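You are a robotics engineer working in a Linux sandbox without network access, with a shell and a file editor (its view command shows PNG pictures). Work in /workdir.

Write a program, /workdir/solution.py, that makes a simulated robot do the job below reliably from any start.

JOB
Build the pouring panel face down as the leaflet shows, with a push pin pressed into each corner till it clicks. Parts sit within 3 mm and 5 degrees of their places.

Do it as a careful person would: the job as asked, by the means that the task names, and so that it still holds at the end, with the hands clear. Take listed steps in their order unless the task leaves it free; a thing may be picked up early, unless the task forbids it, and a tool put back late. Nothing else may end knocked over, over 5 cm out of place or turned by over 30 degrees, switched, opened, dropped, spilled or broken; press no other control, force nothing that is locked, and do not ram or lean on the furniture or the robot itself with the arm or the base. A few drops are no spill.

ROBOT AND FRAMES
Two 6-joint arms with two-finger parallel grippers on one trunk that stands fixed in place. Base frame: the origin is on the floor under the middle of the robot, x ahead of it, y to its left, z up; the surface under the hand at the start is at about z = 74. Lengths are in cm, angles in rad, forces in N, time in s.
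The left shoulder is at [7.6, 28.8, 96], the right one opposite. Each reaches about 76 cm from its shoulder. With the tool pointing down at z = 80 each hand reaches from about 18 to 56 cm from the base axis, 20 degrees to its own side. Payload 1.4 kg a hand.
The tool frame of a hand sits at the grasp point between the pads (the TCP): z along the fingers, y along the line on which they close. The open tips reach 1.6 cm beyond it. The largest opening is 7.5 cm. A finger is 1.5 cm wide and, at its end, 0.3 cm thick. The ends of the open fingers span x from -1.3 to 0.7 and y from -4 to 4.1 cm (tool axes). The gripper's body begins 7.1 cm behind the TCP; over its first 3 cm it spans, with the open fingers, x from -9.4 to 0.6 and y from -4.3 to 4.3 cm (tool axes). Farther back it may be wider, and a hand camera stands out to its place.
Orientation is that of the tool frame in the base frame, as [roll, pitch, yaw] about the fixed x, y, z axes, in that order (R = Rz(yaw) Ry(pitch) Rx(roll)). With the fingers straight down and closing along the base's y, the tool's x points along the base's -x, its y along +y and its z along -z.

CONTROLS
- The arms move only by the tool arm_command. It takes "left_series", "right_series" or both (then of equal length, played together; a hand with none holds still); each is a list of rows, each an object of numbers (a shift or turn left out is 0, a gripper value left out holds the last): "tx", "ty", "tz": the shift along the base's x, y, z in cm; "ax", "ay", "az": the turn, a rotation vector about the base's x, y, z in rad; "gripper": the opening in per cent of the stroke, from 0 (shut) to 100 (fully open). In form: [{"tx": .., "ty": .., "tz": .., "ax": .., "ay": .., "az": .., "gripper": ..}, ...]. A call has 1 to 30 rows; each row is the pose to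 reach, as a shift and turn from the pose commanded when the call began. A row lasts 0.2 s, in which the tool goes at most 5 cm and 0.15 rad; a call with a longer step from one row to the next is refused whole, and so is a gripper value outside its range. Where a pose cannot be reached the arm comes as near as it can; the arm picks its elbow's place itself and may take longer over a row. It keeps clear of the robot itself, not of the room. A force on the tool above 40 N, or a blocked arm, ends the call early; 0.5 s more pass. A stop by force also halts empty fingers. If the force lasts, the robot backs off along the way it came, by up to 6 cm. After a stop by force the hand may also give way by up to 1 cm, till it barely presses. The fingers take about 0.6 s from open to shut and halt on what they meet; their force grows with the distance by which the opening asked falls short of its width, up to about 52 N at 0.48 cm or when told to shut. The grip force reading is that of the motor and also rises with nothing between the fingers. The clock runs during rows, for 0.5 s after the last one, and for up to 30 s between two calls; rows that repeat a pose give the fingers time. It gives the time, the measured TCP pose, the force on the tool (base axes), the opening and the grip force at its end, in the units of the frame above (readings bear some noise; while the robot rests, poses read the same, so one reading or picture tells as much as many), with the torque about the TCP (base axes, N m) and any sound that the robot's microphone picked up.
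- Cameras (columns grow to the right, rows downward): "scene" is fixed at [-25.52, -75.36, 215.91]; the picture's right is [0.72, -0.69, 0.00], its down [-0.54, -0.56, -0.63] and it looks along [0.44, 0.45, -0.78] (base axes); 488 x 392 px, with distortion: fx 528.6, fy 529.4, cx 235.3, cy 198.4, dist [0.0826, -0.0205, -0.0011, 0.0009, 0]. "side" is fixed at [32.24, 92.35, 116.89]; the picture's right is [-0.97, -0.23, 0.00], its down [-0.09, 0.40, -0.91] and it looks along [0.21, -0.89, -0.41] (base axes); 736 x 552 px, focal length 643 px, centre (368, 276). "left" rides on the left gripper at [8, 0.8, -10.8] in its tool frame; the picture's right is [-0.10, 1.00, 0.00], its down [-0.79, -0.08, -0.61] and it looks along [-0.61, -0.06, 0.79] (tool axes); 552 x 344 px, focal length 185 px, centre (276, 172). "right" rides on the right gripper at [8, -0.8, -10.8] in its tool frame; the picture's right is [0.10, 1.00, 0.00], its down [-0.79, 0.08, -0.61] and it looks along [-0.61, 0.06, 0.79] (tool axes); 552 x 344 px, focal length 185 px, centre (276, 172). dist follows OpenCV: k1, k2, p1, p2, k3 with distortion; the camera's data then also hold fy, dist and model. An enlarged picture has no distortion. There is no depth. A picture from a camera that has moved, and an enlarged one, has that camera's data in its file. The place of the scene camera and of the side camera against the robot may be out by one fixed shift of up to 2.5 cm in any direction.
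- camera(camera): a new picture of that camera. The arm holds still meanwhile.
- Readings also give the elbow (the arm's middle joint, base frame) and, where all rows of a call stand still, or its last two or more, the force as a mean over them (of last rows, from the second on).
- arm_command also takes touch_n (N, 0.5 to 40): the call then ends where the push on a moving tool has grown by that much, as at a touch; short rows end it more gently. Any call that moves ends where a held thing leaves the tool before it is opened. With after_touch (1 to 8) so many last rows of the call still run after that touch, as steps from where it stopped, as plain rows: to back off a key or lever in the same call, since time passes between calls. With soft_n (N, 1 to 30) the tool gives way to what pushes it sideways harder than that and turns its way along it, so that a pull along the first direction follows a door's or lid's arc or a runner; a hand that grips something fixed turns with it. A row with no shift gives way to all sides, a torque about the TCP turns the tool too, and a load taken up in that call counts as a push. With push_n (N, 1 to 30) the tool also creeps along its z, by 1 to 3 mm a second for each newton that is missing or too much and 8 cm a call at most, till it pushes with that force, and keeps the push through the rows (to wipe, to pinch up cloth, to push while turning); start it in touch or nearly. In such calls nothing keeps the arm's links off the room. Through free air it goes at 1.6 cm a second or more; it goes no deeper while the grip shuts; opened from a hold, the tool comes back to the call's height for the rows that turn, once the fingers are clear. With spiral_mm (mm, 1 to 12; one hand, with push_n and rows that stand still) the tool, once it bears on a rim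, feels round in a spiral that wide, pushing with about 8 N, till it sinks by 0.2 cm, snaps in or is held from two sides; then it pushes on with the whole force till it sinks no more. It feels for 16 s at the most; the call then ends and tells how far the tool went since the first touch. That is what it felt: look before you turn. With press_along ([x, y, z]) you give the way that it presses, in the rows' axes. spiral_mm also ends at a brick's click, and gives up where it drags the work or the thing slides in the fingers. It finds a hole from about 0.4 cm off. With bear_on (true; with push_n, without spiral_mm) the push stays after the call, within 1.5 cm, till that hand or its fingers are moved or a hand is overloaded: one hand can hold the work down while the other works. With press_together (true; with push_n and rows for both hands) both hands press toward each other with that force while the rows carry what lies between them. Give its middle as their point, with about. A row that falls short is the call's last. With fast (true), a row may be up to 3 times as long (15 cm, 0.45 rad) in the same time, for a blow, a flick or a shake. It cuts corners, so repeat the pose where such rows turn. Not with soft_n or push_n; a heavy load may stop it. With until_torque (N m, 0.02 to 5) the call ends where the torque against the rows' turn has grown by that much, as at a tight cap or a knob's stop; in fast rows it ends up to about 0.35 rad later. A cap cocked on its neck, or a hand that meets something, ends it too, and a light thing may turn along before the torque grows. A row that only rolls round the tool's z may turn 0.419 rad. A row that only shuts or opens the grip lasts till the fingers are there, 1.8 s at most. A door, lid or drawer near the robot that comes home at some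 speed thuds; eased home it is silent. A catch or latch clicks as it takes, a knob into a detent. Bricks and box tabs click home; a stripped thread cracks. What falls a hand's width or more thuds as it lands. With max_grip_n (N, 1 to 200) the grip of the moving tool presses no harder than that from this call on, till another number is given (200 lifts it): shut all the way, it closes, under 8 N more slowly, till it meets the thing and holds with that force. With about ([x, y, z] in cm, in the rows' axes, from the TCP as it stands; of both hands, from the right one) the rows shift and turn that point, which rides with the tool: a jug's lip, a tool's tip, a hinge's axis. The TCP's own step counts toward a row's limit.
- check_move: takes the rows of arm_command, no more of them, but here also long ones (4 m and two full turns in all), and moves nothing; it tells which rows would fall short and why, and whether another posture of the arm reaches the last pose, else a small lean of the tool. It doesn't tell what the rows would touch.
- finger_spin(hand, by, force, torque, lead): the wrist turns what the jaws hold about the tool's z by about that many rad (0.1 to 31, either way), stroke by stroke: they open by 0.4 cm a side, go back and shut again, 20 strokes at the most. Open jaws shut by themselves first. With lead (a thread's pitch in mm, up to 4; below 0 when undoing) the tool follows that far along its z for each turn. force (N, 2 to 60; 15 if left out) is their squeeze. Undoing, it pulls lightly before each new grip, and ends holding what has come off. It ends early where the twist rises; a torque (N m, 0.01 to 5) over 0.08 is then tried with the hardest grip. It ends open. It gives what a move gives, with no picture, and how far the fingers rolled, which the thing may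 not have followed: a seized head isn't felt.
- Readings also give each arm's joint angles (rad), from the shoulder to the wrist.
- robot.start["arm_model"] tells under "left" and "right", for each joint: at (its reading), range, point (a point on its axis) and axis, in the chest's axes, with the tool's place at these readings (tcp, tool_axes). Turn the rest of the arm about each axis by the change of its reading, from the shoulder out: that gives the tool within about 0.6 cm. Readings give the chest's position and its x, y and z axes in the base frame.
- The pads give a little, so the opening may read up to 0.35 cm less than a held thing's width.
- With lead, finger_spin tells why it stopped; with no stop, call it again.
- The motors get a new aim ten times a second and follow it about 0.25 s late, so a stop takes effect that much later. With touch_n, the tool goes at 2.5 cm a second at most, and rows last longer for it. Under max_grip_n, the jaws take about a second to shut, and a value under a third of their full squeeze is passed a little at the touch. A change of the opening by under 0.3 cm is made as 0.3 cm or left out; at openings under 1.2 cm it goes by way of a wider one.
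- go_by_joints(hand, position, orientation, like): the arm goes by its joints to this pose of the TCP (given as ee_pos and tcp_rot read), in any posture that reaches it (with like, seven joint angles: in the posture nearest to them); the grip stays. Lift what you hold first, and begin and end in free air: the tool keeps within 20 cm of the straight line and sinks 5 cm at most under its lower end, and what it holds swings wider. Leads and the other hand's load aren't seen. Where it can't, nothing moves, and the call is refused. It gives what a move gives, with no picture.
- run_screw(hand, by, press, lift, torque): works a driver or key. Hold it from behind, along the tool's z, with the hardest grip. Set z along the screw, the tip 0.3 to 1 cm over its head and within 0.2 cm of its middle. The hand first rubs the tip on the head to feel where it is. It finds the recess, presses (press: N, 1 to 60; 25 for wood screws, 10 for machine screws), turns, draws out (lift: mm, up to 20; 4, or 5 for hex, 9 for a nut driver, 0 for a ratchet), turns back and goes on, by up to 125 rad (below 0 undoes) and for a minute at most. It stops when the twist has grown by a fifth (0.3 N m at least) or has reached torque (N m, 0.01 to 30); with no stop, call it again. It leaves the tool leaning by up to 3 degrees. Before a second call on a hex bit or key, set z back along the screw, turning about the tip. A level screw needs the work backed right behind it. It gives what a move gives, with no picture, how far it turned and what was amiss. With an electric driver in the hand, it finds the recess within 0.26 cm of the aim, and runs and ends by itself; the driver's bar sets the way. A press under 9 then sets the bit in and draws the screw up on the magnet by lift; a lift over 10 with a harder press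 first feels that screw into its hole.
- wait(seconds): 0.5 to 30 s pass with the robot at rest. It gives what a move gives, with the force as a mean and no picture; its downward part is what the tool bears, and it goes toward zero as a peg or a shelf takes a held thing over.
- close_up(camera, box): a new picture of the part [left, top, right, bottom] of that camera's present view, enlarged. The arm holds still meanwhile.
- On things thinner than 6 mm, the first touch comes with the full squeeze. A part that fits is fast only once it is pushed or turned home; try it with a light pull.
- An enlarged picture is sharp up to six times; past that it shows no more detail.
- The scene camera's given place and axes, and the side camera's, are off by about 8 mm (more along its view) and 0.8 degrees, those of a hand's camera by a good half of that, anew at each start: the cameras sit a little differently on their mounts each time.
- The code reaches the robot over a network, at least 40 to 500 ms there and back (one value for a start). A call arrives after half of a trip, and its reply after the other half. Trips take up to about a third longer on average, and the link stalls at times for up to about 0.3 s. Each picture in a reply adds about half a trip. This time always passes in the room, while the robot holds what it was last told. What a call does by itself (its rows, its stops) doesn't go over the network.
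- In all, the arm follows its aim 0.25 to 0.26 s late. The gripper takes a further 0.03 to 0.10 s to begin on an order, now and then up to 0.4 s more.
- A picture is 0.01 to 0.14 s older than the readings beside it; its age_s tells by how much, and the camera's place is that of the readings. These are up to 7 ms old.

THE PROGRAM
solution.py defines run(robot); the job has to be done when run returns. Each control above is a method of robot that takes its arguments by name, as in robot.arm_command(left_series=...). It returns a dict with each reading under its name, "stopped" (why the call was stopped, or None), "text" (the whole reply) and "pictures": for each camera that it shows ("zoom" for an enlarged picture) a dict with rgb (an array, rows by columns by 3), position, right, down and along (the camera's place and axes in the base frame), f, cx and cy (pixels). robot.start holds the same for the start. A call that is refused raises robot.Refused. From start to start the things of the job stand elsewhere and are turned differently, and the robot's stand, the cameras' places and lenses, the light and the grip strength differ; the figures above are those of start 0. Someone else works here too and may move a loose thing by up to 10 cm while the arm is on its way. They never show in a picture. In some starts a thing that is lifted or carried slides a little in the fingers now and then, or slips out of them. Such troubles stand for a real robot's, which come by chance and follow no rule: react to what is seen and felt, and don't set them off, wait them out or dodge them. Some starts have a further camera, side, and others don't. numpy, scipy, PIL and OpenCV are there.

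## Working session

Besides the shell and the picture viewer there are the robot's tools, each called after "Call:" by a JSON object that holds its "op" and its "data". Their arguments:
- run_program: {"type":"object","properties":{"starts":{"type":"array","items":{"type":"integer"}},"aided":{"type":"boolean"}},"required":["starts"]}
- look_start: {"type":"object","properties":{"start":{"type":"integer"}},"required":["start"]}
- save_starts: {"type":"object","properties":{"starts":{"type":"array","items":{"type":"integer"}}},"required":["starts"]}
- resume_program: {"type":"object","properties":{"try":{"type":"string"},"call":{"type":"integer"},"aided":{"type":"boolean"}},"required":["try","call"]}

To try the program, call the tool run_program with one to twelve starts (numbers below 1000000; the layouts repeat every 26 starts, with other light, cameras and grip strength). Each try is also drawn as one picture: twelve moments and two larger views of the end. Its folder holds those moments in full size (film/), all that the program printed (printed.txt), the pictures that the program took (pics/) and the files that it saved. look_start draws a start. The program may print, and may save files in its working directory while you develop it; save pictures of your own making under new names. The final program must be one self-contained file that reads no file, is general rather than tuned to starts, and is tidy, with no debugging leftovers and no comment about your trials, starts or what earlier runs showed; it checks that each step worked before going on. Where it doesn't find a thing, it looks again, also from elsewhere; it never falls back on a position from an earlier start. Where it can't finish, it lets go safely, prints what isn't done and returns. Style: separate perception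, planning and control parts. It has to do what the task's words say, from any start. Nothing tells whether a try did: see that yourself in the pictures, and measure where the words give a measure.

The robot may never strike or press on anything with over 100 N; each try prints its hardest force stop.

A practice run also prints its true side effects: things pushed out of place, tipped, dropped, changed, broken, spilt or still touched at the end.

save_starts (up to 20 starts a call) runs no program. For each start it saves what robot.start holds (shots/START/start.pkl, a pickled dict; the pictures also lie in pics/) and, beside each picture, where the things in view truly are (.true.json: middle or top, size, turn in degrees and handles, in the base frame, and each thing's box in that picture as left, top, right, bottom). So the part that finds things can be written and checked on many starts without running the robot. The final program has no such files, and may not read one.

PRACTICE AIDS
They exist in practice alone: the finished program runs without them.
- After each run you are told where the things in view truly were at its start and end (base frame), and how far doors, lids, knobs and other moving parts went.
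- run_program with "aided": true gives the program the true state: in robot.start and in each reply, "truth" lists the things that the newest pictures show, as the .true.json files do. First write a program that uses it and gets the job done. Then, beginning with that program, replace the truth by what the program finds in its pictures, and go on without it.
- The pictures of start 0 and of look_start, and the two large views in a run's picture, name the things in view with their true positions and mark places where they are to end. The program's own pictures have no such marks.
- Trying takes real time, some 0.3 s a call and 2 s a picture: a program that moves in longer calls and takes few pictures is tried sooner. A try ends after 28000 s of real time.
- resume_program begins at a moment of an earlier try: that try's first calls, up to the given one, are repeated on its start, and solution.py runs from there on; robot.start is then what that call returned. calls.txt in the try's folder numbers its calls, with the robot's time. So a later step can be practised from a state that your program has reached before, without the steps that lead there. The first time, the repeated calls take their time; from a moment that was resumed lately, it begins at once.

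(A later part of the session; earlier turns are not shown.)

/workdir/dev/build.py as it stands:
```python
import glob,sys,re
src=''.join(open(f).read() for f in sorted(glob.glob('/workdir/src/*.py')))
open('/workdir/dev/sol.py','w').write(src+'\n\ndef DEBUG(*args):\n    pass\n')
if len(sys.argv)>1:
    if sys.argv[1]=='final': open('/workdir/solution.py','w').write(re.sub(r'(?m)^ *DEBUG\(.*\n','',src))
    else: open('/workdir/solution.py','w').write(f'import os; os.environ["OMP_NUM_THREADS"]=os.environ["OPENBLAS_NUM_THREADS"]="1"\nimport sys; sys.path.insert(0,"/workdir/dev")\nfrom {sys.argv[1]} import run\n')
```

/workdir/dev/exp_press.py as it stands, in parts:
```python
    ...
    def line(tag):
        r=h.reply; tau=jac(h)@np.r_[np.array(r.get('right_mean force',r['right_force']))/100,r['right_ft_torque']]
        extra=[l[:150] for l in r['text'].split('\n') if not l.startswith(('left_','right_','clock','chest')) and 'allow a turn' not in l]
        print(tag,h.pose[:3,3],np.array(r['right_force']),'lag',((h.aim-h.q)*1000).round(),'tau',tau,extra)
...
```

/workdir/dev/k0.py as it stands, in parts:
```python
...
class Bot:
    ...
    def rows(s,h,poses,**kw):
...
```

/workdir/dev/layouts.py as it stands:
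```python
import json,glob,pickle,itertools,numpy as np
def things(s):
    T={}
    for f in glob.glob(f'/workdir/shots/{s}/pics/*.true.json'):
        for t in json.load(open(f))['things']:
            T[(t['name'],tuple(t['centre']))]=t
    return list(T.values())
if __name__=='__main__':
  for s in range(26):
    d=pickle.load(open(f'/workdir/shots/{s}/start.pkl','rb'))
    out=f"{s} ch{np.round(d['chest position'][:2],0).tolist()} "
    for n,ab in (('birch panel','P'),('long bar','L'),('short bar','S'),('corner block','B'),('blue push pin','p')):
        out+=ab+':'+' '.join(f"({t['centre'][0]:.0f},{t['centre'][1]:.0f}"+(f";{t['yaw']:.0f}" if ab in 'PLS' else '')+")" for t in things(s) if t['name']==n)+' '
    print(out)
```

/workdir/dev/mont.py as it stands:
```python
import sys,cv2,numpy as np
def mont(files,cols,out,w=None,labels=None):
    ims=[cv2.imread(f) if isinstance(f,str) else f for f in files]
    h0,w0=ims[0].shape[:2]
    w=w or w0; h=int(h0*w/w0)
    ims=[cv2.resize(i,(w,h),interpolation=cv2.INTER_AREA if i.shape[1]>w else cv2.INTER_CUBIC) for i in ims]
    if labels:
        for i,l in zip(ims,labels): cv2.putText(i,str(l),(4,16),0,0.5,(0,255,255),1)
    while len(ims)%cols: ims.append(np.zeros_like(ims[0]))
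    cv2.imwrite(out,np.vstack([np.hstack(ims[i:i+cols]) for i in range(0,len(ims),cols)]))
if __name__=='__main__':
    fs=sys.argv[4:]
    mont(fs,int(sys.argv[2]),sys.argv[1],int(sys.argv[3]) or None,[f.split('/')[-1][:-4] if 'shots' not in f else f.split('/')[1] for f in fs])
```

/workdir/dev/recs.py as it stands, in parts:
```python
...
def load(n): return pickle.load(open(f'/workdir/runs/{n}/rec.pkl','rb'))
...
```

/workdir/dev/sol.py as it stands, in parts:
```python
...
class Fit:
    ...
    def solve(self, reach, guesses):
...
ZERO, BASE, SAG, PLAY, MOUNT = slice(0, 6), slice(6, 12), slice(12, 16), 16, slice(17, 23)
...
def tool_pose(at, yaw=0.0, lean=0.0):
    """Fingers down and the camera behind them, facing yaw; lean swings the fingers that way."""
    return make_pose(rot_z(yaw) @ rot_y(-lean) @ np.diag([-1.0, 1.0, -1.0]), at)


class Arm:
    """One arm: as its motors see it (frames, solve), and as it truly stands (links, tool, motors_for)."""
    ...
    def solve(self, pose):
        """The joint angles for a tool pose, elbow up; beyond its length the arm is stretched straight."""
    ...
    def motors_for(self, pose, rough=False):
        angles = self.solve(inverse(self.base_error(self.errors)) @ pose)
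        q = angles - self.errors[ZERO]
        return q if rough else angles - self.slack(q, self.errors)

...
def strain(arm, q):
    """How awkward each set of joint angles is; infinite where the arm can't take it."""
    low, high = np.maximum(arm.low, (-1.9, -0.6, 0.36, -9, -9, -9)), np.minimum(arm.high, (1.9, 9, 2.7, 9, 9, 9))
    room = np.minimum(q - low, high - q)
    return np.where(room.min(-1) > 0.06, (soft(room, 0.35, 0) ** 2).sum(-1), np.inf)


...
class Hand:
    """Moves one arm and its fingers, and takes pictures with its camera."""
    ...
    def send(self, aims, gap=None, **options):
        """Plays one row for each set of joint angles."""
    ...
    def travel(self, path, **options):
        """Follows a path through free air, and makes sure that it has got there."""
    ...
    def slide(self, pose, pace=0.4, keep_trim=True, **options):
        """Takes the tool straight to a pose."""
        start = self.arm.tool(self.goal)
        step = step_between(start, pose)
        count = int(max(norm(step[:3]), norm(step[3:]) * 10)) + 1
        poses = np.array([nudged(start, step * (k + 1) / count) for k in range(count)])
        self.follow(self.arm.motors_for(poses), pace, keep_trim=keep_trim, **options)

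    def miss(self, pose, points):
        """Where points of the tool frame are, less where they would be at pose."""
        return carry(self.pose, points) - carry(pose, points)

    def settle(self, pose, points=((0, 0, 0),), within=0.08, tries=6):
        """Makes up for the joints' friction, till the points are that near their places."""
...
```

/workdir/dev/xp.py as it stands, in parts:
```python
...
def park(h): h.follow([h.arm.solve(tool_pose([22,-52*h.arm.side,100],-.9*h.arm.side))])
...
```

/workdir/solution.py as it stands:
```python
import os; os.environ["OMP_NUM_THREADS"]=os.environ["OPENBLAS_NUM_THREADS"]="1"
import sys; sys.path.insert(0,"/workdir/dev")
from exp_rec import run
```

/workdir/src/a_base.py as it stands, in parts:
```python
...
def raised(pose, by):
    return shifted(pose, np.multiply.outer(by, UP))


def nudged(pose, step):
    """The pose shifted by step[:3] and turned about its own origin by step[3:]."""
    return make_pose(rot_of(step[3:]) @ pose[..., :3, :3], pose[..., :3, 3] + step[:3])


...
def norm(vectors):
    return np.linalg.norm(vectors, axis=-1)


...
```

```bash
cd /workdir && python3 dev/layouts.py; cat dev/xp.py; cat dev/plansim.py
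```

```text
0 ch[0.0, 0.0] P:(47,7;-90) L:(48,26;-2) (31,22;-84) S:(47,-16;-10) (42,-23;173) B:(40,49) (48,36) (40,-34) (64,-7) p:(80,-24) (50,-37) (62,-37) (50,-29) 
1 ch[-0.0, 0.0] P:(47,2;-90) L:(48,22;-1) (52,28;4) S:(47,-17;0) (46,-41;173) B:(33,48) (43,38) (37,-29) (46,-23) p:(65,-10) (32,-20) (55,-27) (66,-35) 
2 ch[-0.0, -0.0] P:(47,7;-90) L:(51,27;4) (44,33;3) S:(44,-15;0) (48,-32;64) B:(62,41) (44,55) (34,-29) (66,-42) p:(71,-16) (64,-2) (72,-22) (58,-38) 
3 ch[0.0, -0.0] P:(47,17;-90) L:(47,38;0) (43,47;6) S:(48,-8;24) (30,3;98) B:(34,61) (31,31) (70,-4) (59,-30) p:(66,20) (68,-21) (51,-21) (40,-25) 
4 ch[-0.0, 0.0] P:(42,12;-90) L:(40,33;-1) (48,40;-168) S:(40,-9;-4) (41,-15;1) B:(56,50) (29,57) (42,-29) (53,-34) p:(38,-7) (54,-23) (57,-2) (70,-23) 
5 ch[0.0, 0.0] P:(42,17;-90) L:(57,44;-84) (34,60;76) S:(29,-17;-90) (34,-2;2) B:(44,62) (37,40) (36,-18) (45,-12) p:(51,-12) (61,19) (45,-28) (63,1) 
6 ch[0.0, 0.0] P:(37,17;-90) L:(32,60;78) (45,38;-23) S:(33,-30;147) (41,-10;61) B:(57,59) (22,38) (29,-6) (47,-28) p:(56,4) (56,16) (60,-14) (55,-22) 
7 ch[0.0, -0.0] P:(37,12;-90) L:(41,32;-177) (38,43;-11) S:(33,-10;1) (34,-15;-1) B:(30,54) (40,55) (38,-31) (24,-21) p:(40,-4) (57,2) (52,12) (56,-18) 
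8 ch[0.0, 0.0] P:(42,12;-90) L:(50,34;-2) (24,45;-86) S:(60,9;-95) (42,-17;-1) B:(41,43) (62,45) (50,-10) (29,-34) p:(25,-3) (63,-22) (45,-35) (26,-8) 
9 ch[-0.0, 0.0] P:(47,7;-90) L:(58,28;14) (33,40;-95) S:(45,-12;-1) (46,-22;5) B:(57,42) (44,40) (43,-31) (34,-41) p:(31,-13) (77,-21) (67,-2) (69,-26) 
10 ch[0.0, 0.0] P:(47,12;-90) L:(48,32;2) (47,37;2) S:(44,-6;8) (71,-19;122) B:(41,44) (53,44) (35,-23) (56,-37) p:(58,-10) (64,14) (51,-12) (62,5) 
11 ch[0.0, 0.0] P:(37,12;-90) L:(44,32;-2) (33,39;-11) S:(34,-9;170) (26,-24;-128) B:(30,51) (47,48) (65,-20) (44,-22) p:(54,12) (46,-36) (59,-10) (55,-28) 
12 ch[0.0, 0.0] P:(47,17;-90) L:(59,52;3) (46,44;-4) S:(42,-2;19) (56,-34;-150) B:(47,36) (46,66) (51,-12) (49,-22) p:(68,2) (66,-8) (32,-18) (78,-17) 
13 ch[0.0, -0.0] P:(47,17;-90) L:(49,36;177) (65,56;-78) S:(46,-3;5) (40,-10;0) B:(54,48) (42,50) (36,-24) (67,12) p:(46,-28) (65,24) (74,-7) (62,-28) 
14 ch[0.0, 0.0] P:(47,7;-90) L:(50,28;-1) (51,34;7) S:(45,-14;-2) (43,-19;-5) B:(34,44) (48,48) (41,-29) (77,-14) p:(73,-26) (54,-42) (52,-26) (65,-10) 
15 ch[-0.0, -0.0] P:(42,7;-90) L:(49,30;-24) (37,41;2) S:(27,-13;99) (63,-33;70) B:(38,56) (60,16) (28,-29) (38,-16) p:(61,0) (41,-26) (50,-26) (58,-11) 
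16 ch[-0.0, 0.0] P:(42,7;-90) L:(42,26;-179) (63,17;-92) S:(37,-13;-11) (40,-25;2) B:(44,35) (34,48) (52,-39) (40,-33) p:(53,-26) (66,-30) (56,-46) (55,-10) 
17 ch[0.0, -0.0] P:(52,2;-90) L:(46,22;168) (59,30;6) S:(44,-17;-3) (51,-28;-14) B:(43,48) (56,37) (75,-43) (55,-42) p:(67,-5) (36,-23) (43,-38) (79,-30) 
18 ch[-0.0, 0.0] P:(42,12;-90) L:(61,19;-97) (53,46;-130) S:(41,-9;-1) (40,-33;177) B:(38,40) (39,60) (37,-23) (47,-17) p:(26,-10) (61,2) (56,-33) (34,-16) 
19 ch[-0.0, 0.0] P:(52,17;-90) L:(59,36;10) (56,45;-4) S:(50,-5;-7) (37,-22;93) B:(66,55) (44,65) (44,-14) (73,3) p:(76,-10) (47,-22) (52,-30) (57,-16) 
20 ch[0.0, -0.0] P: L:(48,28;-9) (58,37;175) S:(47,-14;1) (51,-19;5) B:(54,52) (44,48) (39,-26) (77,-25) p:(56,-28) (67,13) (59,-42) (42,-38) 
21 ch[-0.0, 0.0] P:(47,7;-90) L:(42,28;-2) (53,45;91) S:(31,-8;89) (47,-16;154) B:(38,36) (62,34) (34,-29) (55,-38) p:(68,-20) (68,-28) (43,-33) (46,-26) 
22 ch[0.0, -0.0] P:(52,7;-90) L:(64,30;177) (43,44;-84) S:(46,-12;169) (48,-21;-1) B:(52,55) (56,46) (75,-25) (46,-29) p:(53,-39) (36,-27) (68,-10) (41,-39) 
23 ch[0.0, 0.0] P:(47,2;-90) L:(43,21;1) (41,50;28) S:(31,-14;91) (50,-32;18) B:(44,33) (65,37) (59,-49) (71,-35) p:(34,-32) (34,-42) (65,-1) (66,-21) 
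24 ch[-0.0, 0.0] P:(42,2;-90) L:(52,26;-164) (24,15;-94) S:(42,-19;2) (42,-25;180) B:(33,45) (27,33) (30,-43) (39,-47) p:(28,-20) (62,0) (39,-36) (72,-27) 
25 ch[-0.0, 0.0] P:(47,12;-90) L:(30,28;98) (48,39;163) S:(31,-4;75) (36,-31;-83) B:(69,45) (64,28) (45,-10) (52,-20) p:(65,13) (64,-27) (57,-39) (67,4) 
"""helpers for experiments"""
import sys; sys.path.insert(0,'/workdir/dev')
from sol import *
import sol,pickle,viz,time
from mont import mont
np.set_printoptions(suppress=True,linewidth=200,precision=2)
IMS=[]
def show(view,fitted,scene,label=''):
    im=viz.draw(view,fitted,scene); im=cv2.resize(im,(552,344)); cv2.putText(im,str(label),(4,16),0,.5,(0,255,255),1); IMS.append(im)
def save(name="m.png",cols=3): IMS and mont(list(IMS),cols,name,1400//cols)
def hands(robot,start):
    A=pickle.load(open('/workdir/tmp/arms.pkl','rb')); H={}
    base=pickle.load(open(f'/workdir/shots/{start}/start.pkl','rb')); now=robot.start; robot.start=base
    for n in ('left','right'):
        H[n]=h=Hand(robot,n); h.arm.errors=A[start,n].errors; h.note(now); h.aim=h.goal=h.q
    return H
def park(h): h.follow([h.arm.solve(tool_pose([22,-52*h.arm.side,100],-.9*h.arm.side))])
def go(h,M,**k): h.follow([h.arm.motors_for(M)],**k)
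def side(robot,pt,w=4,cam='side',label=''):
    p=robot.start['pictures'][cam] if cam in robot.start.get('pictures',{}) else robot.camera(camera=cam)['pictures'][cam]
    v=View(p,Camera(picture_pose(p))); u,d=v.project(np.array(pt,float)); s=max(w*v.focal/d,v.size[0]/24)
    b=np.r_[np.clip(u-[s,s*.623],0,v.size-1),np.clip(u+[s,s*.623],0,v.size-1)]
    z=robot.close_up(camera=cam,box=[int(x) for x in b])['pictures']['zoom']; im=cv2.resize(z['rgb'][...,::-1].copy(),(552,344)); cv2.putText(im,str(label),(4,16),0,.5,(0,255,255),1); IMS.append(im)
def rep(h,tag=''):
    r=h.reply; extra=[l for l in r['text'].split('\n') if not l.startswith(('left_','right_','clock','chest')) and 'allow a turn' not in l]
    print(tag,'pos',h.pose[:3,3],'gap',h.gap,'grip',r[h.name+'_finger_force'],'F',r[h.name+'_force'],'lag',(h.aim-h.q)*1000,extra)
KP=np.array([80,80,75,10,10,10.])
def jac(h): return step_between(h.arm.frames(h.q)[-1],h.arm.frames(h.q+1e-4*np.eye(6))[-1])/1e-4
def lag_for(h,F,at=None):
    r=(np.zeros(3) if at is None else h.pose[:3,:3]@at)/100; F=np.array(F,float)
    return jac(h)@np.r_[F/100,np.cross(r,F)]/KP
def sync(h,M):
    q=h.arm.motors_for(M); P=h.arm.frames(q)[-1]
    h.note(h.robot.go_by_joints(hand=h.name,position=list(map(float,P[:3,3])),orientation=list(map(float,Rotation.from_matrix(P[:3,:3]).as_euler('xyz'))),like=list(map(float,np.insert(q,2,0))))); h.aim=h.goal=q
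def ok(h,M):
    assert np.isfinite(strain(h.arm,M)),h.arm.motors_for(M); return M
def inhand(h,pin,scene,cov,label,draw=True):
    v=h.look(pin.corners(),margin=1.5); f=Fit([v],[pin],scene,{pin:cov},reach=30,guesses=100)
    if draw: show(v,[pin],scene,label)
    g=inverse(h.pose)@pin.pose; print(label,'support',np.array(f.support()),'head in tool',carry(g,[0,0,2.85]),'angle',round(np.degrees(np.arctan2(g[0,2],-g[2,2])),1),'root',pin.pose[:3,3],'axis',pin.pose[:3,2]); return g
"""planner dry run on the true layouts"""
from xp import *
import layouts
class F: start=pickle.load(open('/workdir/shots/0/start.pkl','rb'))
def scene_of(s,rng):
    sc=Scene(); T=layouts.things(s); P=[t for t in T if t['name']=='birch panel']; px,py=P[0]['centre'][:2] if P else (52,7)
    sc.panel=Body(PANEL,flat_pose(px,py,PANEL_Z)); sc.things+=[sc.panel,Body(MAT_SHAPE,flat_pose(px,py,74)),Body(LEAFLET,flat_pose(px+25.5,py+3,74)),Body(RACK,flat_pose(px+14.5,py-31,74,np.pi/2))]
    for t in T:
        x,y,_=t['centre']; a=t['yaw']*DEG; S={'long bar':LONG_BAR,'short bar':SHORT_BAR,'corner block':BLOCK,'blue push pin':PIN}.get(t['name'])
        if S: sc.things.append(Body(S,level_pose(S,x,y,74,rng.uniform(0,7) if S is PIN else a+np.pi*(S is BLOCK))))
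    rack=sc.things[3]
    if min(rack.clearance(carry(b.pose,b.shape.skin),1) for b in sc.things[4:])<0: sc.things.remove(rack)
    sc.extent=np.vstack([b.corners()[:,:2] for b in sc.things]); return sc
if __name__=='__main__':
  for s in map(int,sys.argv[1:]):
    sc=scene_of(s,np.random.default_rng(s)); H=[Hand(F,n) for n in('right','left')]; P=Planner(sc,H); out=''; t0=time.time()
    for shape in PARTS:
        out+=' | '
        for it in range(14):
            seats=free_seats(sc,shape)
            if not seats: break
            m=P.next_move(sc.loose(shape),seats)
            if m is None:
                if shape is LONG_BAR and sc.panel.pose[0,3]>50 and len(seats)==1: sc.panel.pose=shifted(sc.panel.pose,[-3.5,0,0]); out+='PULL '; continue
                p=max(sc.loose(shape),key=lambda p:p.middle[0]); a=min(H,key=lambda h:norm(p.middle-h.arm.root)); d=(a.arm.root-p.middle)*[1,1,0]; out+=f'DRAG{norm(d):.0f} '; p.pose=shifted(p.pose,6*unit(d)); continue
            m.part.pose=m.put; out+=f"{m.hand.name[0]}{m.cost:.1f}{'r' if m.seat is None else ''}{'B' if m.grasp.cost==1 else ''} "
            if m.seat is not None:
                m.part.ride_on(sc.panel)
                if shape is PIN and P.press_pose(m.part,m.hand)[0] is None: out+='NOPRESS '
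    print(s,out,round(time.time()-t0),'s',flush=True)
```

```bash
cd /workdir && cat dev/exp_pin3.py dev/exp_press.py dev/viz.py dev/recs.py dev/layouts.py; cat runs/016_start0/printed.txt | head -40; ls runs/018_start39 start0/pics
```

```text
from xp import *
LEAN=30*DEG; YAW=.55
def run(robot):
  try:
    H=hands(robot,1); h=H['right']; h.aim=h.goal=h.q
    panel=Body(PANEL,flat_pose(46.9,1.98,74.79)); mat=Body(MAT_SHAPE,flat_pose(47,2,TABLE_Z)); top=carry(panel.pose,[*DOWELS[2],DOWEL_HEIGHT])
    pin=Body(PIN,make_pose(at=top+[0,0,.9])); scene=[panel,mat,pin]
    h.grip(4); rep(h,'open'); h.slide(shifted(h.pose,-4*h.pose[:3,2]+3*UP),keep_trim=False)
    R=tool_pose([0,0,0],YAW,LEAN)[:3,:3]
    def at(root): return make_pose(R,root+[0,0,.6]-R@[.6,0,FINGER_TIP])
    go(h,raised(at(top),7),gap=4); sync(h,raised(at(top),6))
    inhand(h,pin,scene,spread(.3,.15),'stands')
    root=np.r_[top[:2],pin.pose[2,3]]
    M=at(root); h.slide(raised(M,.1)); h.settle(raised(M,.1)); side(robot,pin.middle,5,label='around'); h.grip(0,200); rep(h,'grip'); inhand(h,pin,scene,spread(.2,.1),'gripped')
    give=np.r_[0,h.arm.errors[SAG],0]; print(give)
    q0=h.arm.motors_for(at(top))
    for F in (0,4,8,12,16,20,24,28):
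        h.follow([q0+lag_for(h,[0,0,-F],np.array([.6,0,FINGER_TIP]))*(1+give*KP)],.3,rest=3); rep(h,f'F {F}'); print('   tip',carry(h.pose,[.6,0,FINGER_TIP])-top,h.reply.get('heard'),h.reply.get('right_mean force'))
        if F in (12,28): inhand(h,pin,scene,spread(.2,.1),f'F{F}'); side(robot,pin.middle,5,label=F)
    h.follow([q0],.4); rep(h,'relaxed'); h.grip(4); rep(h,'open'); h.slide(raised(M,4),keep_trim=False); side(robot,pin.middle,5,label='end'); inhand(h,pin,scene,spread(.5,.15),'end')
  finally: save(cols=4)
from xp import *
def jac(h): return step_between(h.arm.frames(h.q)[-1],h.arm.frames(h.q+1e-4*np.eye(6))[-1])/1e-4
def run(robot):
    H=hands(robot,1); park(H['left']); h=H['right']; KP=np.array([80,80,80,40,10,10.])
    def sync(M):
        q=h.arm.motors_for(M); P=h.arm.frames(q)[-1]
        h.note(robot.go_by_joints(hand=h.name,position=list(map(float,P[:3,3])),orientation=list(map(float,Rotation.from_matrix(P[:3,:3]).as_euler('xyz'))),like=list(map(float,np.insert(q,2,0))))); h.aim=h.goal=q
    def line(tag):
        r=h.reply; tau=jac(h)@np.r_[np.array(r.get('right_mean force',r['right_force']))/100,r['right_ft_torque']]
        extra=[l[:150] for l in r['text'].split('\n') if not l.startswith(('left_','right_','clock','chest')) and 'allow a turn' not in l]
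        print(tag,h.pose[:3,3],np.array(r['right_force']),'lag',((h.aim-h.q)*1000).round(),'tau',tau,extra)
    for yaw,lean,xy in ((0,0,(45,0)),(1.2,45*DEG,(47,5))):
        M=tool_pose([0,0,0],yaw,lean); M=shifted(M,[*xy,PANEL_Z-carry(M,hand_shape(0.,1).skin)[:,2].min()])
        go(h,raised(M,8),gap=0); h.slide(raised(M,.3)); h.settle(raised(M,.3)); h.slide(raised(M,-.5)); line('touch'); a0=h.aim
        tip=carry(inverse(M),[*xy,PANEL_Z]); J=jac(h); q0=h.q
        for F in (4,8,14,20,28):
            h.follow([q0+J@np.r_[0,0,-F/100,0,0,0]/KP],.3,rest=3); line(f'JT {F}')
        h.send([h.aim]*3); line('still')
        h.follow([a0],.4); line('back'); sync(raised(M,2)); h.slide(raised(M,-.3)); line('touch')
        for F in (10,25):
            t=h.reply['clock']; h.send([h.aim]*15,push_n=F,press_along=[0,0,-1]); line(f'push {F} {h.reply["clock"]-t:.1f}s')
        h.send([h.aim]*3); line('still')
        h.slide(raised(M,4),keep_trim=False); line('up'); sync(raised(M,8))
import cv2,numpy as np
from mont import mont
def draw(view,fitted,scene,scale=1,S=None):
    import sol as S0
    S=S or S0
    im=np.clip(view.image[...,::-1],0,255).astype(np.uint8).copy()
    if scale!=1: im=cv2.resize(im,None,fx=scale,fy=scale,interpolation=cv2.INTER_CUBIC)
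    if not fitted: return im
    m=S.Matches(view,fitted,scene,3,4)
    ag=(S.soft(m.weights,0.05,.4)*np.exp(-.5*(m.offsets/.9)**2)).max(1,initial=0)
    for u,a in zip(m.pixels,ag):
        p=tuple(((u+.5)*scale-.5).round().astype(int)); cv2.circle(im,p,0 if scale==1 else 1,(255,255,0) if a>.5 else (255,0,255),-1)
    return im
from xp import *
import glob,layouts
RECS=['017_start0','018_start39','018_start43','018_start50','018_start46']
def load(n): return pickle.load(open(f'/workdir/runs/{n}/rec.pkl','rb'))
def view_of(e):
    g,s,P=e['riders'][0]; return View(e['pic'],Camera(e['pose'],[(hand_shape(g,s),P)]),e['gain'])
class FakeHand:
    load=None; look=Hand.look; listen=lambda s,r:r; name='h'
    def __init__(s,e):
        s.e=e; s.robot=s; s.gain=e['gain']; s.lens=e['pic']; p=e['pic']
        big=cv2.resize(p['rgb'],None,fx=3,fy=3,interpolation=cv2.INTER_CUBIC)
        for t in e['tiles']:
            k=3*p['f']/t['f']; M=np.array([[k,0,3*p['cx']-k*t['cx']+(k-1)/2],[0,k,3*p['cy']-k*t['cy']+(k-1)/2]])
            w=cv2.warpAffine(t['rgb'],M,big.shape[1::-1],borderMode=cv2.BORDER_REPLICATE); m=cv2.warpAffine(np.ones(t['rgb'].shape[:2],np.uint8),M,big.shape[1::-1],flags=cv2.INTER_NEAREST)>0; big[m]=w[m]
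        s.big=big
    def camera(s,camera=None): return dict(pictures=dict(h=s.e['pic'])) if camera else view_of(s.e).camera
    def close_up(s,camera,box):
        l,t,r,b=box; p=s.e['pic']; k=552/(r-l)/3; M=np.array([[k,0,-3*l*k+(k-1)/2],[0,k,-3*t*k+(k-1)/2]])
        return dict(pictures=dict(zoom=dict(rgb=cv2.warpAffine(s.big,M,(552,344)),f=p['f']*3*k,cx=(p['cx']-l)*3*k,cy=(p['cy']-t)*3*k)))
import json,glob,pickle,itertools,numpy as np
def things(s):
    T={}
    for f in glob.glob(f'/workdir/shots/{s}/pics/*.true.json'):
        for t in json.load(open(f))['things']:
            T[(t['name'],tuple(t['centre']))]=t
    return list(T.values())
if __name__=='__main__':
  for s in range(26):
    d=pickle.load(open(f'/workdir/shots/{s}/start.pkl','rb'))
    out=f"{s} ch{np.round(d['chest position'][:2],0).tolist()} "
    for n,ab in (('birch panel','P'),('long bar','L'),('short bar','S'),('corner block','B'),('blue push pin','p')):
        out+=ab+':'+' '.join(f"({t['centre'][0]:.0f},{t['centre'][1]:.0f}"+(f";{t['yaw']:.0f}" if ab in 'PLS' else '')+")" for t in things(s) if t['name']==n)+' '
    print(out)
Traceback (most recent call last):
  File "/workdir/dev/exp_rec.py", line 11, in run
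    panel=scene.panel=S.find_panel(right); mat=Body(MAT_SHAPE,raised(panel.pose,TABLE_Z-PANEL_Z)); mat.ride_on(panel); scene.things+=[panel,mat]
                      ~~~~~~~~~~~~^^^^^^^
  File "/workdir/dev/sol.py", line 1187, in find_panel
    view = self.first_look(hand, y * hand.arm.side)
  File "/workdir/dev/sol.py", line 1179, in first_look
    self.robot.go(hand, hand.arm.motors_for(tool_pose((32, y, 104), 0.3 * hand.arm.side, -0.1)))
    ~~~~~~~~~~~~~^^^^^^^^^^^^^^^^^^^^^^^^^^^^^^^^^^^^^^^^^^^^^^^^^^^^^^^^^^^^^^^^^^^^^^^^^^^^^^^
  File "/workdir/dev/sol.py", line 1158, in go
    hand.travel(path, gap=gap)
    ~~~~~~~~~~~^^^^^^^^^^^^^^^
  File "/workdir/dev/sol.py", line 1085, in travel
    raise Trouble(f'the {self.name} arm does not get where it should')
sol.Trouble: the right arm does not get where it should
Traceback (most recent call last):
  File "/workdir/dev/exp_rec.py", line 31, in run
    finally: save(cols=6); pickle.dump(rec,open('rec.pkl','wb'))
             ~~~~^^^^^^^^
  File "/workdir/dev/xp.py", line 10, in save
    def save(name='m.png',cols=3): mont(list(IMS),cols,name,1400//cols)
                                   ~~~~^^^^^^^^^^^^^^^^^^^^^^^^^^^^^^^^
  File "/workdir/dev/mont.py", line 4, in mont
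    h0,w0=ims[0].shape[:2]
          ~~~^^^
IndexError: list index out of range
runs/018_start39:
calls.txt
film
film.png
m.png
pics
printed.txt
rec.pkl
solution.py

start0/pics:
000_left.json
000_left.png
000_right.json
000_right.png
000_scene.json
000_scene.png
000_side.json
000_side.png
```

View /workdir/start0/pics/000_scene.png

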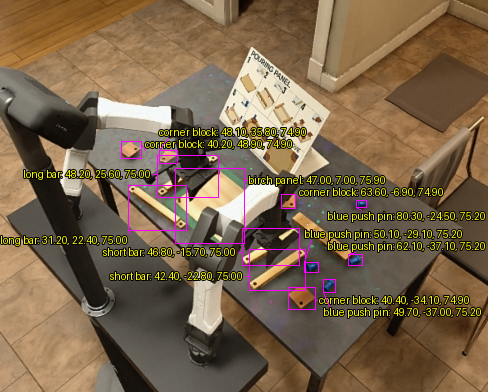

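```bash
cd /workdir && cat > dev/exp_fric.py <<'EOF'
from xp import *
def run(robot):
    H=[Hand(robot,n) for n in('right','left')]; park(H[1]); h=H[0]; rng=np.random.default_rng(0); out=[]
    for at,yaw,lean in (((38,-5,86),1.4,.1),((55,0,86),1.3,.3),((38,-5,86),.5,1.0)):
        h.travel([h.arm.solve(tool_pose(at,yaw,lean))]); log=[(h.aim,h.q,0)]; base=h.aim; d=np.ones(6)
        for k in range(70):
            d=np.where(rng.random(6)<.15,-d,d); d=np.where(abs(h.aim-base)>.04,-np.sign(h.aim-base),d); n=1 if k<35 else 3
            h.send([h.aim+d*rng.uniform(.001,.007,6)*(k%7!=6)]*n); log.append((h.aim,h.q,n))
        out.append(log)
    pickle.dump(out,open('fric.pkl','wb'))
EOF
python3 dev/build.py exp_fric
```

```text
(no output)
```

Call:
{"op": "run_program", "data": {"starts": [1,8]}}

```text
start 1: the program crashed; ended at 103 s after 75 calls; force stops 0; side effects: none; picture: runs/019_start1/film.png
truly, at the start (base frame, cm): long bar middle [48.4, 22.4, 75.0], turned -1.0 degrees; short bar middle [46.9, -17.4, 75.0], turned 0.0 degrees; long bar middle [51.5, 27.5, 75.0], turned 4.0 degrees; short bar middle [45.7, -40.9, 75.0], turned 173.0 degrees; corner block middle [33.3, 48.3, 74.9], turned 162.0 degrees; corner block middle [42.6, 38.5, 74.9], turned 29.0 degrees; corner block middle [36.9, -29.3, 74.9], turned -94.0 degrees; corner block middle [46.3, -23.4, 74.9], turned 91.0 degrees; blue push pin middle [64.7, -9.6, 75.2], turned 160.0 degrees; blue push pin middle [31.9, -20.0, 75.2], turned 172.0 degrees; blue push pin middle [55.0, -26.6, 75.2], turned -48.0 degrees; blue push pin middle [65.9, -35.1, 75.2], turned 6.0 degrees; birch panel middle [47.0, 2.0, 75.9], turned -90.0 degrees
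truly, at the end (base frame, cm): long bar middle [48.4, 22.4, 75.0], turned -1.0 degrees; short bar middle [46.9, -17.4, 75.0], turned 0.0 degrees; long bar middle [51.5, 27.5, 75.0], turned 4.0 degrees; short bar middle [45.7, -40.9, 75.0], turned 173.0 degrees; corner block middle [33.3, 48.3, 74.9], turned 162.0 degrees; corner block middle [42.6, 38.5, 74.9], turned 29.0 degrees; corner block middle [36.9, -29.3, 74.9], turned -94.0 degrees; corner block middle [46.3, -23.4, 74.9], turned 91.0 degrees; blue push pin middle [64.7, -9.6, 75.2], turned 160.0 degrees; blue push pin middle [31.9, -20.0, 75.2], turned 172.0 degrees; blue push pin middle [55.0, -26.6, 75.2], turned -48.0 degrees; blue push pin middle [65.9, -35.1, 75.2], turned 6.0 degrees; birch panel middle [47.0, 2.0, 75.9], turned -90.0 degrees; panel leaflet middle [80.8, 13.4, 87.3], turned -82.0 degrees
Traceback (most recent call last):
  File "/workdir/dev/exp_fric.py", line 5, in run
    h.travel([h.arm.solve(tool_pose(at,yaw,lean))]); log=[(h.aim,h.q,0)]; base=h.aim; d=np.ones(6)
    ~~~~~~~~^^^^^^^^^^^^^^^^^^^^^^^^^^^^^^^^^^^^^^^
  File "/workdir/dev/sol.py", line 1446, in travel
    raise Trouble(f'the {self.name} arm does not get where it should')
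sol.Trouble: the right arm does not get where it should

start 8: the program crashed; ended at 107 s after 75 calls; force stops 0; side effects: none; picture: runs/019_start8/film.png
truly, at the start (base frame, cm): long bar middle [50.2, 34.1, 75.0], turned -2.0 degrees; short bar middle [60.3, 9.4, 75.0], turned -95.0 degrees; long bar middle [24.0, 44.7, 75.0], turned -86.0 degrees; short bar middle [41.9, -16.9, 75.0], turned -1.0 degrees; corner block middle [41.3, 43.1, 74.9], turned -98.0 degrees; corner block middle [61.5, 44.6, 74.9], turned 57.0 degrees; corner block middle [50.0, -10.0, 74.9], turned -95.0 degrees; corner block middle [29.0, -34.1, 74.9], turned -101.0 degrees; blue push pin middle [25.1, -2.6, 75.2], turned -126.0 degrees; blue push pin middle [63.2, -22.3, 75.2], turned 9.0 degrees; blue push pin middle [45.2, -34.8, 75.2], turned 178.0 degrees; blue push pin middle [26.1, -8.5, 75.2], turned 76.0 degrees; birch panel middle [42.0, 12.0, 75.9], turned -90.0 degrees
truly, at the end (base frame, cm): long bar middle [50.2, 34.1, 75.0], turned -2.0 degrees; short bar middle [60.3, 9.4, 75.0], turned -95.0 degrees; long bar middle [24.0, 44.7, 75.0], turned -86.0 degrees; short bar middle [41.9, -16.9, 75.0], turned -1.0 degrees; corner block middle [41.3, 43.1, 74.9], turned -98.0 degrees; corner block middle [61.5, 44.6, 74.9], turned 57.0 degrees; corner block middle [50.0, -10.0, 74.9], turned -95.0 degrees; corner block middle [29.0, -34.1, 74.9], turned -101.0 degrees; blue push pin middle [25.1, -2.6, 75.2], turned -126.0 degrees; blue push pin middle [63.2, -22.3, 75.2], turned 9.0 degrees; blue push pin middle [45.2, -34.8, 75.2], turned 178.0 degrees; blue push pin middle [26.1, -8.5, 75.2], turned 76.0 degrees; birch panel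 middle [42.0, 12.0, 75.9], turned -90.0 degrees; panel leaflet middle [79.7, 17.4, 87.3], turned -93.0 degrees
Traceback (most recent call last):
  File "/workdir/dev/exp_fric.py", line 5, in run
    h.travel([h.arm.solve(tool_pose(at,yaw,lean))]); log=[(h.aim,h.q,0)]; base=h.aim; d=np.ones(6)
    ~~~~~~~~^^^^^^^^^^^^^^^^^^^^^^^^^^^^^^^^^^^^^^^
  File "/workdir/dev/sol.py", line 1446, in travel
    raise Trouble(f'the {self.name} arm does not get where it should')
sol.Trouble: the right arm does not get where it should
```

```bash
cd /workdir && sed -i 's/((55,0,86),1.3,.3)/((51,-4,86),1.2,.3)/' dev/exp_fric.py && python3 - <<'EOF'
import sys; sys.path.insert(0,'dev')
from xp import *
a=Arm('right',pickle.load(open('shots/1/start.pkl','rb')))
for at,yaw,lean in (((38,-5,86),1.4,.1),((51,-4,86),1.2,.3),((38,-5,86),.5,1.0)): q=a.solve(tool_pose(at,yaw,lean)); print(q,strain(a,q))
print(a.low,a.high)
EOF
```

```text
[ 0.71  0.64  1.44  0.98  1.51 -0.69] 0.0
[ 0.52  1.02  0.77  1.12  1.38 -0.66] 0.0
[ 0.73  0.18  2.5  -0.52  1.76  0.12] 0.17920289271583137
[-2.58 -1.54  0.03 -1.54  0.03 -2.06] [3.02 2.06 3.05 1.54 3.11 2.06]
```

Call:
{"op": "run_program", "data": {"starts": [8]}}

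```text
start 8: the program ran to its end; ended at 292 s after 214 calls; force stops 0; side effects: none; picture: runs/020_start8/film.png
truly, at the start (base frame, cm): long bar middle [50.2, 34.1, 75.0], turned -2.0 degrees; short bar middle [60.3, 9.4, 75.0], turned -95.0 degrees; long bar middle [24.0, 44.7, 75.0], turned -86.0 degrees; short bar middle [41.9, -16.9, 75.0], turned -1.0 degrees; corner block middle [41.3, 43.1, 74.9], turned -98.0 degrees; corner block middle [61.5, 44.6, 74.9], turned 57.0 degrees; corner block middle [50.0, -10.0, 74.9], turned -95.0 degrees; corner block middle [29.0, -34.1, 74.9], turned -101.0 degrees; blue push pin middle [25.1, -2.6, 75.2], turned -126.0 degrees; blue push pin middle [63.2, -22.3, 75.2], turned 9.0 degrees; blue push pin middle [45.2, -34.8, 75.2], turned 178.0 degrees; blue push pin middle [26.1, -8.5, 75.2], turned 76.0 degrees; birch panel middle [42.0, 12.0, 75.9], turned -90.0 degrees
truly, at the end (base frame, cm): long bar middle [50.2, 34.1, 75.0], turned -2.0 degrees; short bar middle [60.3, 9.4, 75.0], turned -95.0 degrees; long bar middle [24.0, 44.7, 75.0], turned -86.0 degrees; short bar middle [41.9, -16.9, 75.0], turned -1.0 degrees; corner block middle [41.3, 43.1, 74.9], turned -98.0 degrees; corner block middle [61.5, 44.6, 74.9], turned 57.0 degrees; corner block middle [50.0, -10.0, 74.9], turned -95.0 degrees; corner block middle [29.0, -34.1, 74.9], turned -101.0 degrees; blue push pin middle [25.1, -2.6, 75.2], turned -126.0 degrees; blue push pin middle [63.2, -22.3, 75.2], turned 9.0 degrees; blue push pin middle [45.2, -34.8, 75.2], turned 178.0 degrees; blue push pin middle [26.1, -8.5, 75.2], turned 76.0 degrees; birch panel middle [42.0, 12.0, 75.9], turned -90.0 degrees
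```

```bash
cd /workdir && cat > dev/plot.py <<'EOF'
import cv2,numpy as np
def scatter(x,y,c=None,size=(230,200),xl=None,yl=None,title=''):
    im=np.full(size[::-1]+(3,),255,np.uint8); xl=xl or (min(x),max(x)); yl=yl or (min(y),max(y))
    f=lambda a,b:(int((a-xl[0])/(xl[1]-xl[0])*size[0]),int(size[1]-(b-yl[0])/(yl[1]-yl[0])*size[1]))
    cv2.line(im,f(0,yl[0]),f(0,yl[1]),(200,200,200)); cv2.line(im,f(xl[0],0),f(xl[1],0),(200,200,200))
    for k,(a,b) in enumerate(zip(x,y)): cv2.circle(im,f(a,b),2,[(0,0,255),(255,0,0),(0,150,0)][0 if c is None else int(c[k])],-1)
    cv2.putText(im,title,(3,12),0,.4,(0,0,0)); cv2.rectangle(im,(0,0),(size[0]-1,size[1]-1),(0,0,0)); return im
EOF
python3 - <<'EOF'
import sys; sys.path.insert(0,'dev')
from xp import *
from plot import scatter
D=pickle.load(open('runs/020_start8/fric.pkl','rb')); rows=[]
for log in D:
    A,Q,N=map(np.array,zip(*log)); A=A*1000;Q=Q*1000
    rows.append(np.hstack([scatter((A[1:]-Q[:-1])[:,j],(A[1:]-Q[1:])[:,j],N[1:]==3,xl=(-20,20),yl=(-20,20),title=f'j{j} lag after vs before') for j in range(6)]))
cv2.imwrite('tmp/p.png',np.vstack(rows))
EOF
```

```text
(no output)
```

View /workdir/tmp/p.png

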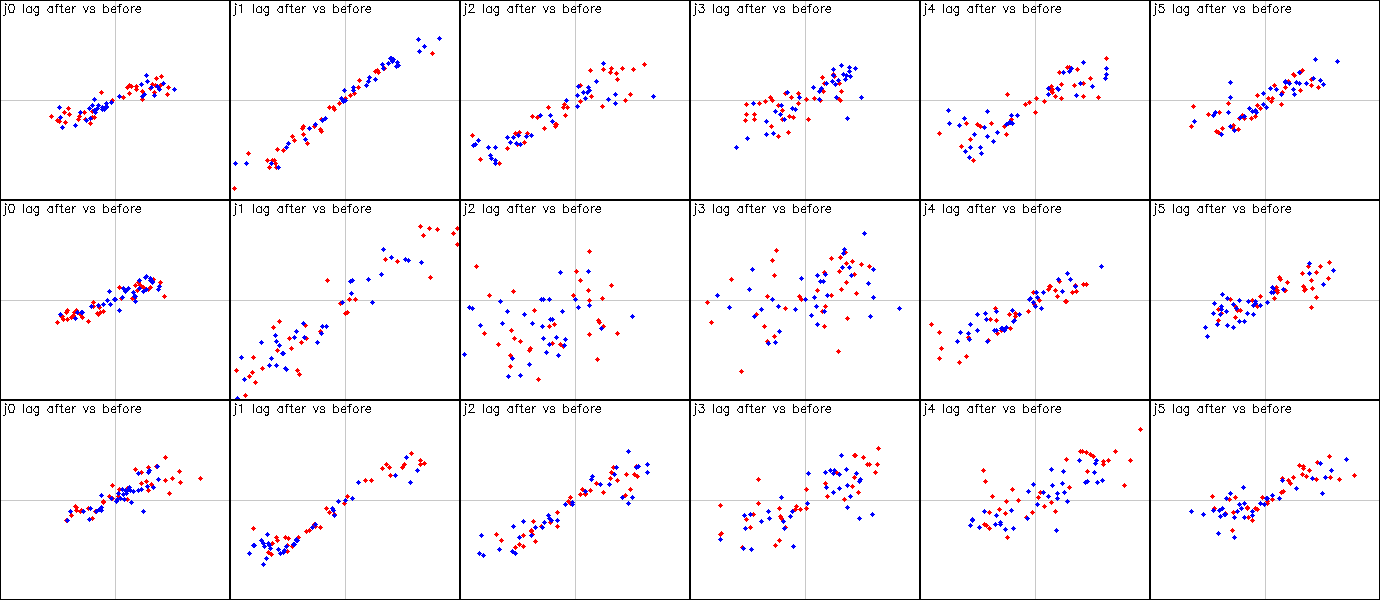

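```bash
cd /workdir && cat > dev/exp_fric.py <<'EOF'
from xp import *
FR=np.array([3,10,7,4,6,5])/1000
def run(robot):
    H=[Hand(robot,n) for n in('right','left')]; park(H[1]); h=H[0]; rng=np.random.default_rng(0); out={}
    pts=np.array([[7,0,0],[-16,0,0.]])
    def err():
        e=h.goal-h.q; e[0]+=h.play*h.arm.errors[PLAY]; return e
    def step(P,mode):
        g=h.arm.motors_for(P); ff=g-h.goal; e=err(); h.goal=g; want=ff+e
        if mode==0: d=ff
        elif mode==1: d=ff+.6*e
        elif mode==2: d=ff+1.*e
        else: d=want*.9+.1*ff+.6*(FR*np.clip(want/.004,-1,1)-(h.aim-h.q))*np.clip(abs(want)/.003,0,1)
        h.send([h.aim+d]*2); return h.miss(P,pts)
    for at,yaw,lean in (((38,-5,80),1.4,.1),((53,-4,80),1.3,.4),((40,-5,80),.5,1.0),((50,-8,80),0.1,.2)):
      for mode in range(4):
        for rep_ in range(2):
            P=tool_pose(at,yaw,lean); h.travel([h.arm.motors_for(raised(P,5))]); h.slide(raised(P,2.2))
            P=nudged(P,np.r_[rng.normal(0,.12,2),0,0,0,rng.normal(0,.006)])
            if mode==0: h.settle(raised(P,1.9),pts)
            E=[step(raised(P,z),mode) for z in (1.9,1.6,1.3,1.,.7,.4,.1)]
            out.setdefault(mode,[]).append(E)
    for m,E in out.items():
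        E=np.array(E); print(m,'tcp lateral rms',np.sqrt((E[:,:,0,:2]**2).sum(-1).mean(0)),'far',np.sqrt((E[:,:,1,:2]**2).sum(-1).mean(0)),'z',np.sqrt((E[:,:,0,2]**2).mean(0)),'max',norm(E[:,3:,:,:2]).max())
    print(h.reply['text'])
EOF
```

```text
(no output)
```

Call:
{"op": "run_program", "data": {"starts": [8]}}

```text
start 8: the program ran to its end; ended at 496 s after 327 calls; force stops 0; side effects: none; picture: runs/021_start8/film.png
truly, at the start (base frame, cm): long bar middle [50.2, 34.1, 75.0], turned -2.0 degrees; short bar middle [60.3, 9.4, 75.0], turned -95.0 degrees; long bar middle [24.0, 44.7, 75.0], turned -86.0 degrees; short bar middle [41.9, -16.9, 75.0], turned -1.0 degrees; corner block middle [41.3, 43.1, 74.9], turned -98.0 degrees; corner block middle [61.5, 44.6, 74.9], turned 57.0 degrees; corner block middle [50.0, -10.0, 74.9], turned -95.0 degrees; corner block middle [29.0, -34.1, 74.9], turned -101.0 degrees; blue push pin middle [25.1, -2.6, 75.2], turned -126.0 degrees; blue push pin middle [63.2, -22.3, 75.2], turned 9.0 degrees; blue push pin middle [45.2, -34.8, 75.2], turned 178.0 degrees; blue push pin middle [26.1, -8.5, 75.2], turned 76.0 degrees; birch panel middle [42.0, 12.0, 75.9], turned -90.0 degrees
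truly, at the end (base frame, cm): long bar middle [50.2, 34.1, 75.0], turned -2.0 degrees; short bar middle [60.3, 9.4, 75.0], turned -95.0 degrees; long bar middle [24.0, 44.7, 75.0], turned -86.0 degrees; short bar middle [41.9, -16.9, 75.0], turned -1.0 degrees; corner block middle [41.3, 43.1, 74.9], turned -98.0 degrees; corner block middle [61.5, 44.6, 74.9], turned 57.0 degrees; corner block middle [50.0, -10.0, 74.9], turned -95.0 degrees; corner block middle [29.0, -34.1, 74.9], turned -101.0 degrees; blue push pin middle [25.1, -2.6, 75.2], turned -126.0 degrees; blue push pin middle [63.2, -22.3, 75.2], turned 9.0 degrees; blue push pin middle [45.2, -34.8, 75.2], turned 178.0 degrees; blue push pin middle [26.1, -8.5, 75.2], turned 76.0 degrees; birch panel middle [42.0, 12.0, 75.9], turned -90.0 degrees; panel leaflet middle [79.7, 17.4, 87.3], turned -93.0 degrees
0 tcp lateral rms [0.08 0.1  0.15 0.19 0.2  0.21 0.21] far [0.08 0.1  0.13 0.17 0.17 0.21 0.19] z [0.09 0.19 0.29 0.35 0.42 0.41 0.42] max 0.32374762553018305
1 tcp lateral rms [0.11 0.13 0.11 0.09 0.12 0.07 0.13] far [0.12 0.14 0.11 0.09 0.11 0.06 0.11] z [0.24 0.14 0.1  0.09 0.06 0.11 0.06] max 0.20361381131036405
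2 tcp lateral rms [0.18 0.12 0.11 0.14 0.14 0.13 0.11] far [0.17 0.14 0.11 0.13 0.13 0.14 0.1 ] z [0.2  0.2  0.13 0.17 0.21 0.21 0.08] max 0.25021221491926976
3 tcp lateral rms [0.17 0.16 0.11 0.1  0.15 0.2  0.12] far [0.17 0.15 0.09 0.08 0.1  0.14 0.09] z [0.21 0.05 0.13 0.16 0.11 0.13 0.14] max 0.37477641092259717
clock: 495.9
left_ee_pos: [22.05, 51.97, 99.96]
left_tcp_rot: [-3.14, 0.001, -2.241]
left_force: [-0.1, 0.8, -0.5]
left_ft_torque: [0.02, -0.01, 0.0]
left_finger_gap: 7.5
left_finger_force: 0.0
left_joint angles: [-0.935, 0.168, 0.0, 1.566, 1.405, 1.569, -0.035]
left_elbow: [9.77, 35.21, 121.99]
right_ee_pos: [49.96, -7.85, 79.78]
right_tcp_rot: [3.133, 0.194, -3.039]
right_force: [-9.1, -5.1, 1.2]
right_ft_torque: [0.06, -0.05, 0.01]
right_finger_gap: 7.5
right_finger_force: 0.0
right_joint angles: [0.456, 1.007, 0.0, 1.038, 0.911, 1.63, 0.346]
right_elbow: [27.79, -19.3, 110.08]
right joints allow a turn about the tool's z of: [1.745, -2.443]
chest position: [0.01, 0.0, 96.01]
chest axes: [[1.0, 0.0, 0.0], [0.0, 1.0, 0.0], [0.0, 0.0, 1.0]]
```

```bash
cd /workdir && python3 - <<'EOF'
import sys; sys.path.insert(0,'dev')
from xp import *
D=pickle.load(open('runs/020_start8/fric.pkl','rb')); rows=[]
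for p in (0,1):
  A,Q,N=map(np.array,zip(*D[p])); A=A*1000;Q=Q*1000; ims=[]
  for j in range(6):
    im=np.full((200,460,3),255,np.uint8); m=A[:,j].mean()
    for X,c in ((A,(0,0,255)),(Q,(255,0,0))):
        pts=np.c_[np.arange(len(X))*6.4,100-(X[:,j]-m)*2.4].astype(np.int32); cv2.polylines(im,[pts],False,c,1,cv2.LINE_AA)
    for k in range(7,71,7): cv2.line(im,(int(k*6.4),190),(int(k*6.4),200),(0,0,0))
    cv2.putText(im,f'p{p} j{j}',(3,12),0,.4,(0,0,0)); ims.append(im)
  rows+=[np.hstack(ims[:3]),np.hstack(ims[3:])]
  print((Q[7::7]-Q[6::7]).round(1).T)
cv2.imwrite('tmp/p.png',np.vstack(rows))
EOF
```

```text
[[ 1.  -1.6  0.  -0.3  0.2  0.2 -0.2  0.  -0.1 -0.2]
 [-0.  -0.7  0.  -1.4  0.3  0.3 -0.2  0.   0.3  0.3]
 [ 0.4  0.3  0.   1.6 -0.4 -0.4  0.7  0.  -0.5 -0.5]
 [-0.5  0.4  0.  -1.8  0.1  0.1 -0.5  0.   0.2  0.2]
 [ 0.1  0.1  0.  -1.3  0.   0.  -0.   0.  -0.  -0. ]
 [ 1.   0.4  0.  -0.2  0.2  0.2 -0.2  0.  -0.1 -0.1]]
[[ 0.6  0.3 -0.3  0.1  0.6  0.   0.3  0.   0.  -0.9]
 [ 0.4  2.8 -0.7  1.  -1.2  0.  -0.4  0.   0.  -2.5]
 [-1.2 -4.2  0.7 -3.   2.  -0.4  0.7  0.   0.   4.2]
 [ 0.6  3.5 -0.7  2.  -2.1  0.4 -0.4  0.   0.  -2.8]
 [ 0.1  0.9 -0.7  0.   1.7  0.   0.1  0.   0.  -1.9]
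 [ 0.6 -2.  -0.2  0.1  0.8  0.   0.3  0.   0.  -1.5]]
```

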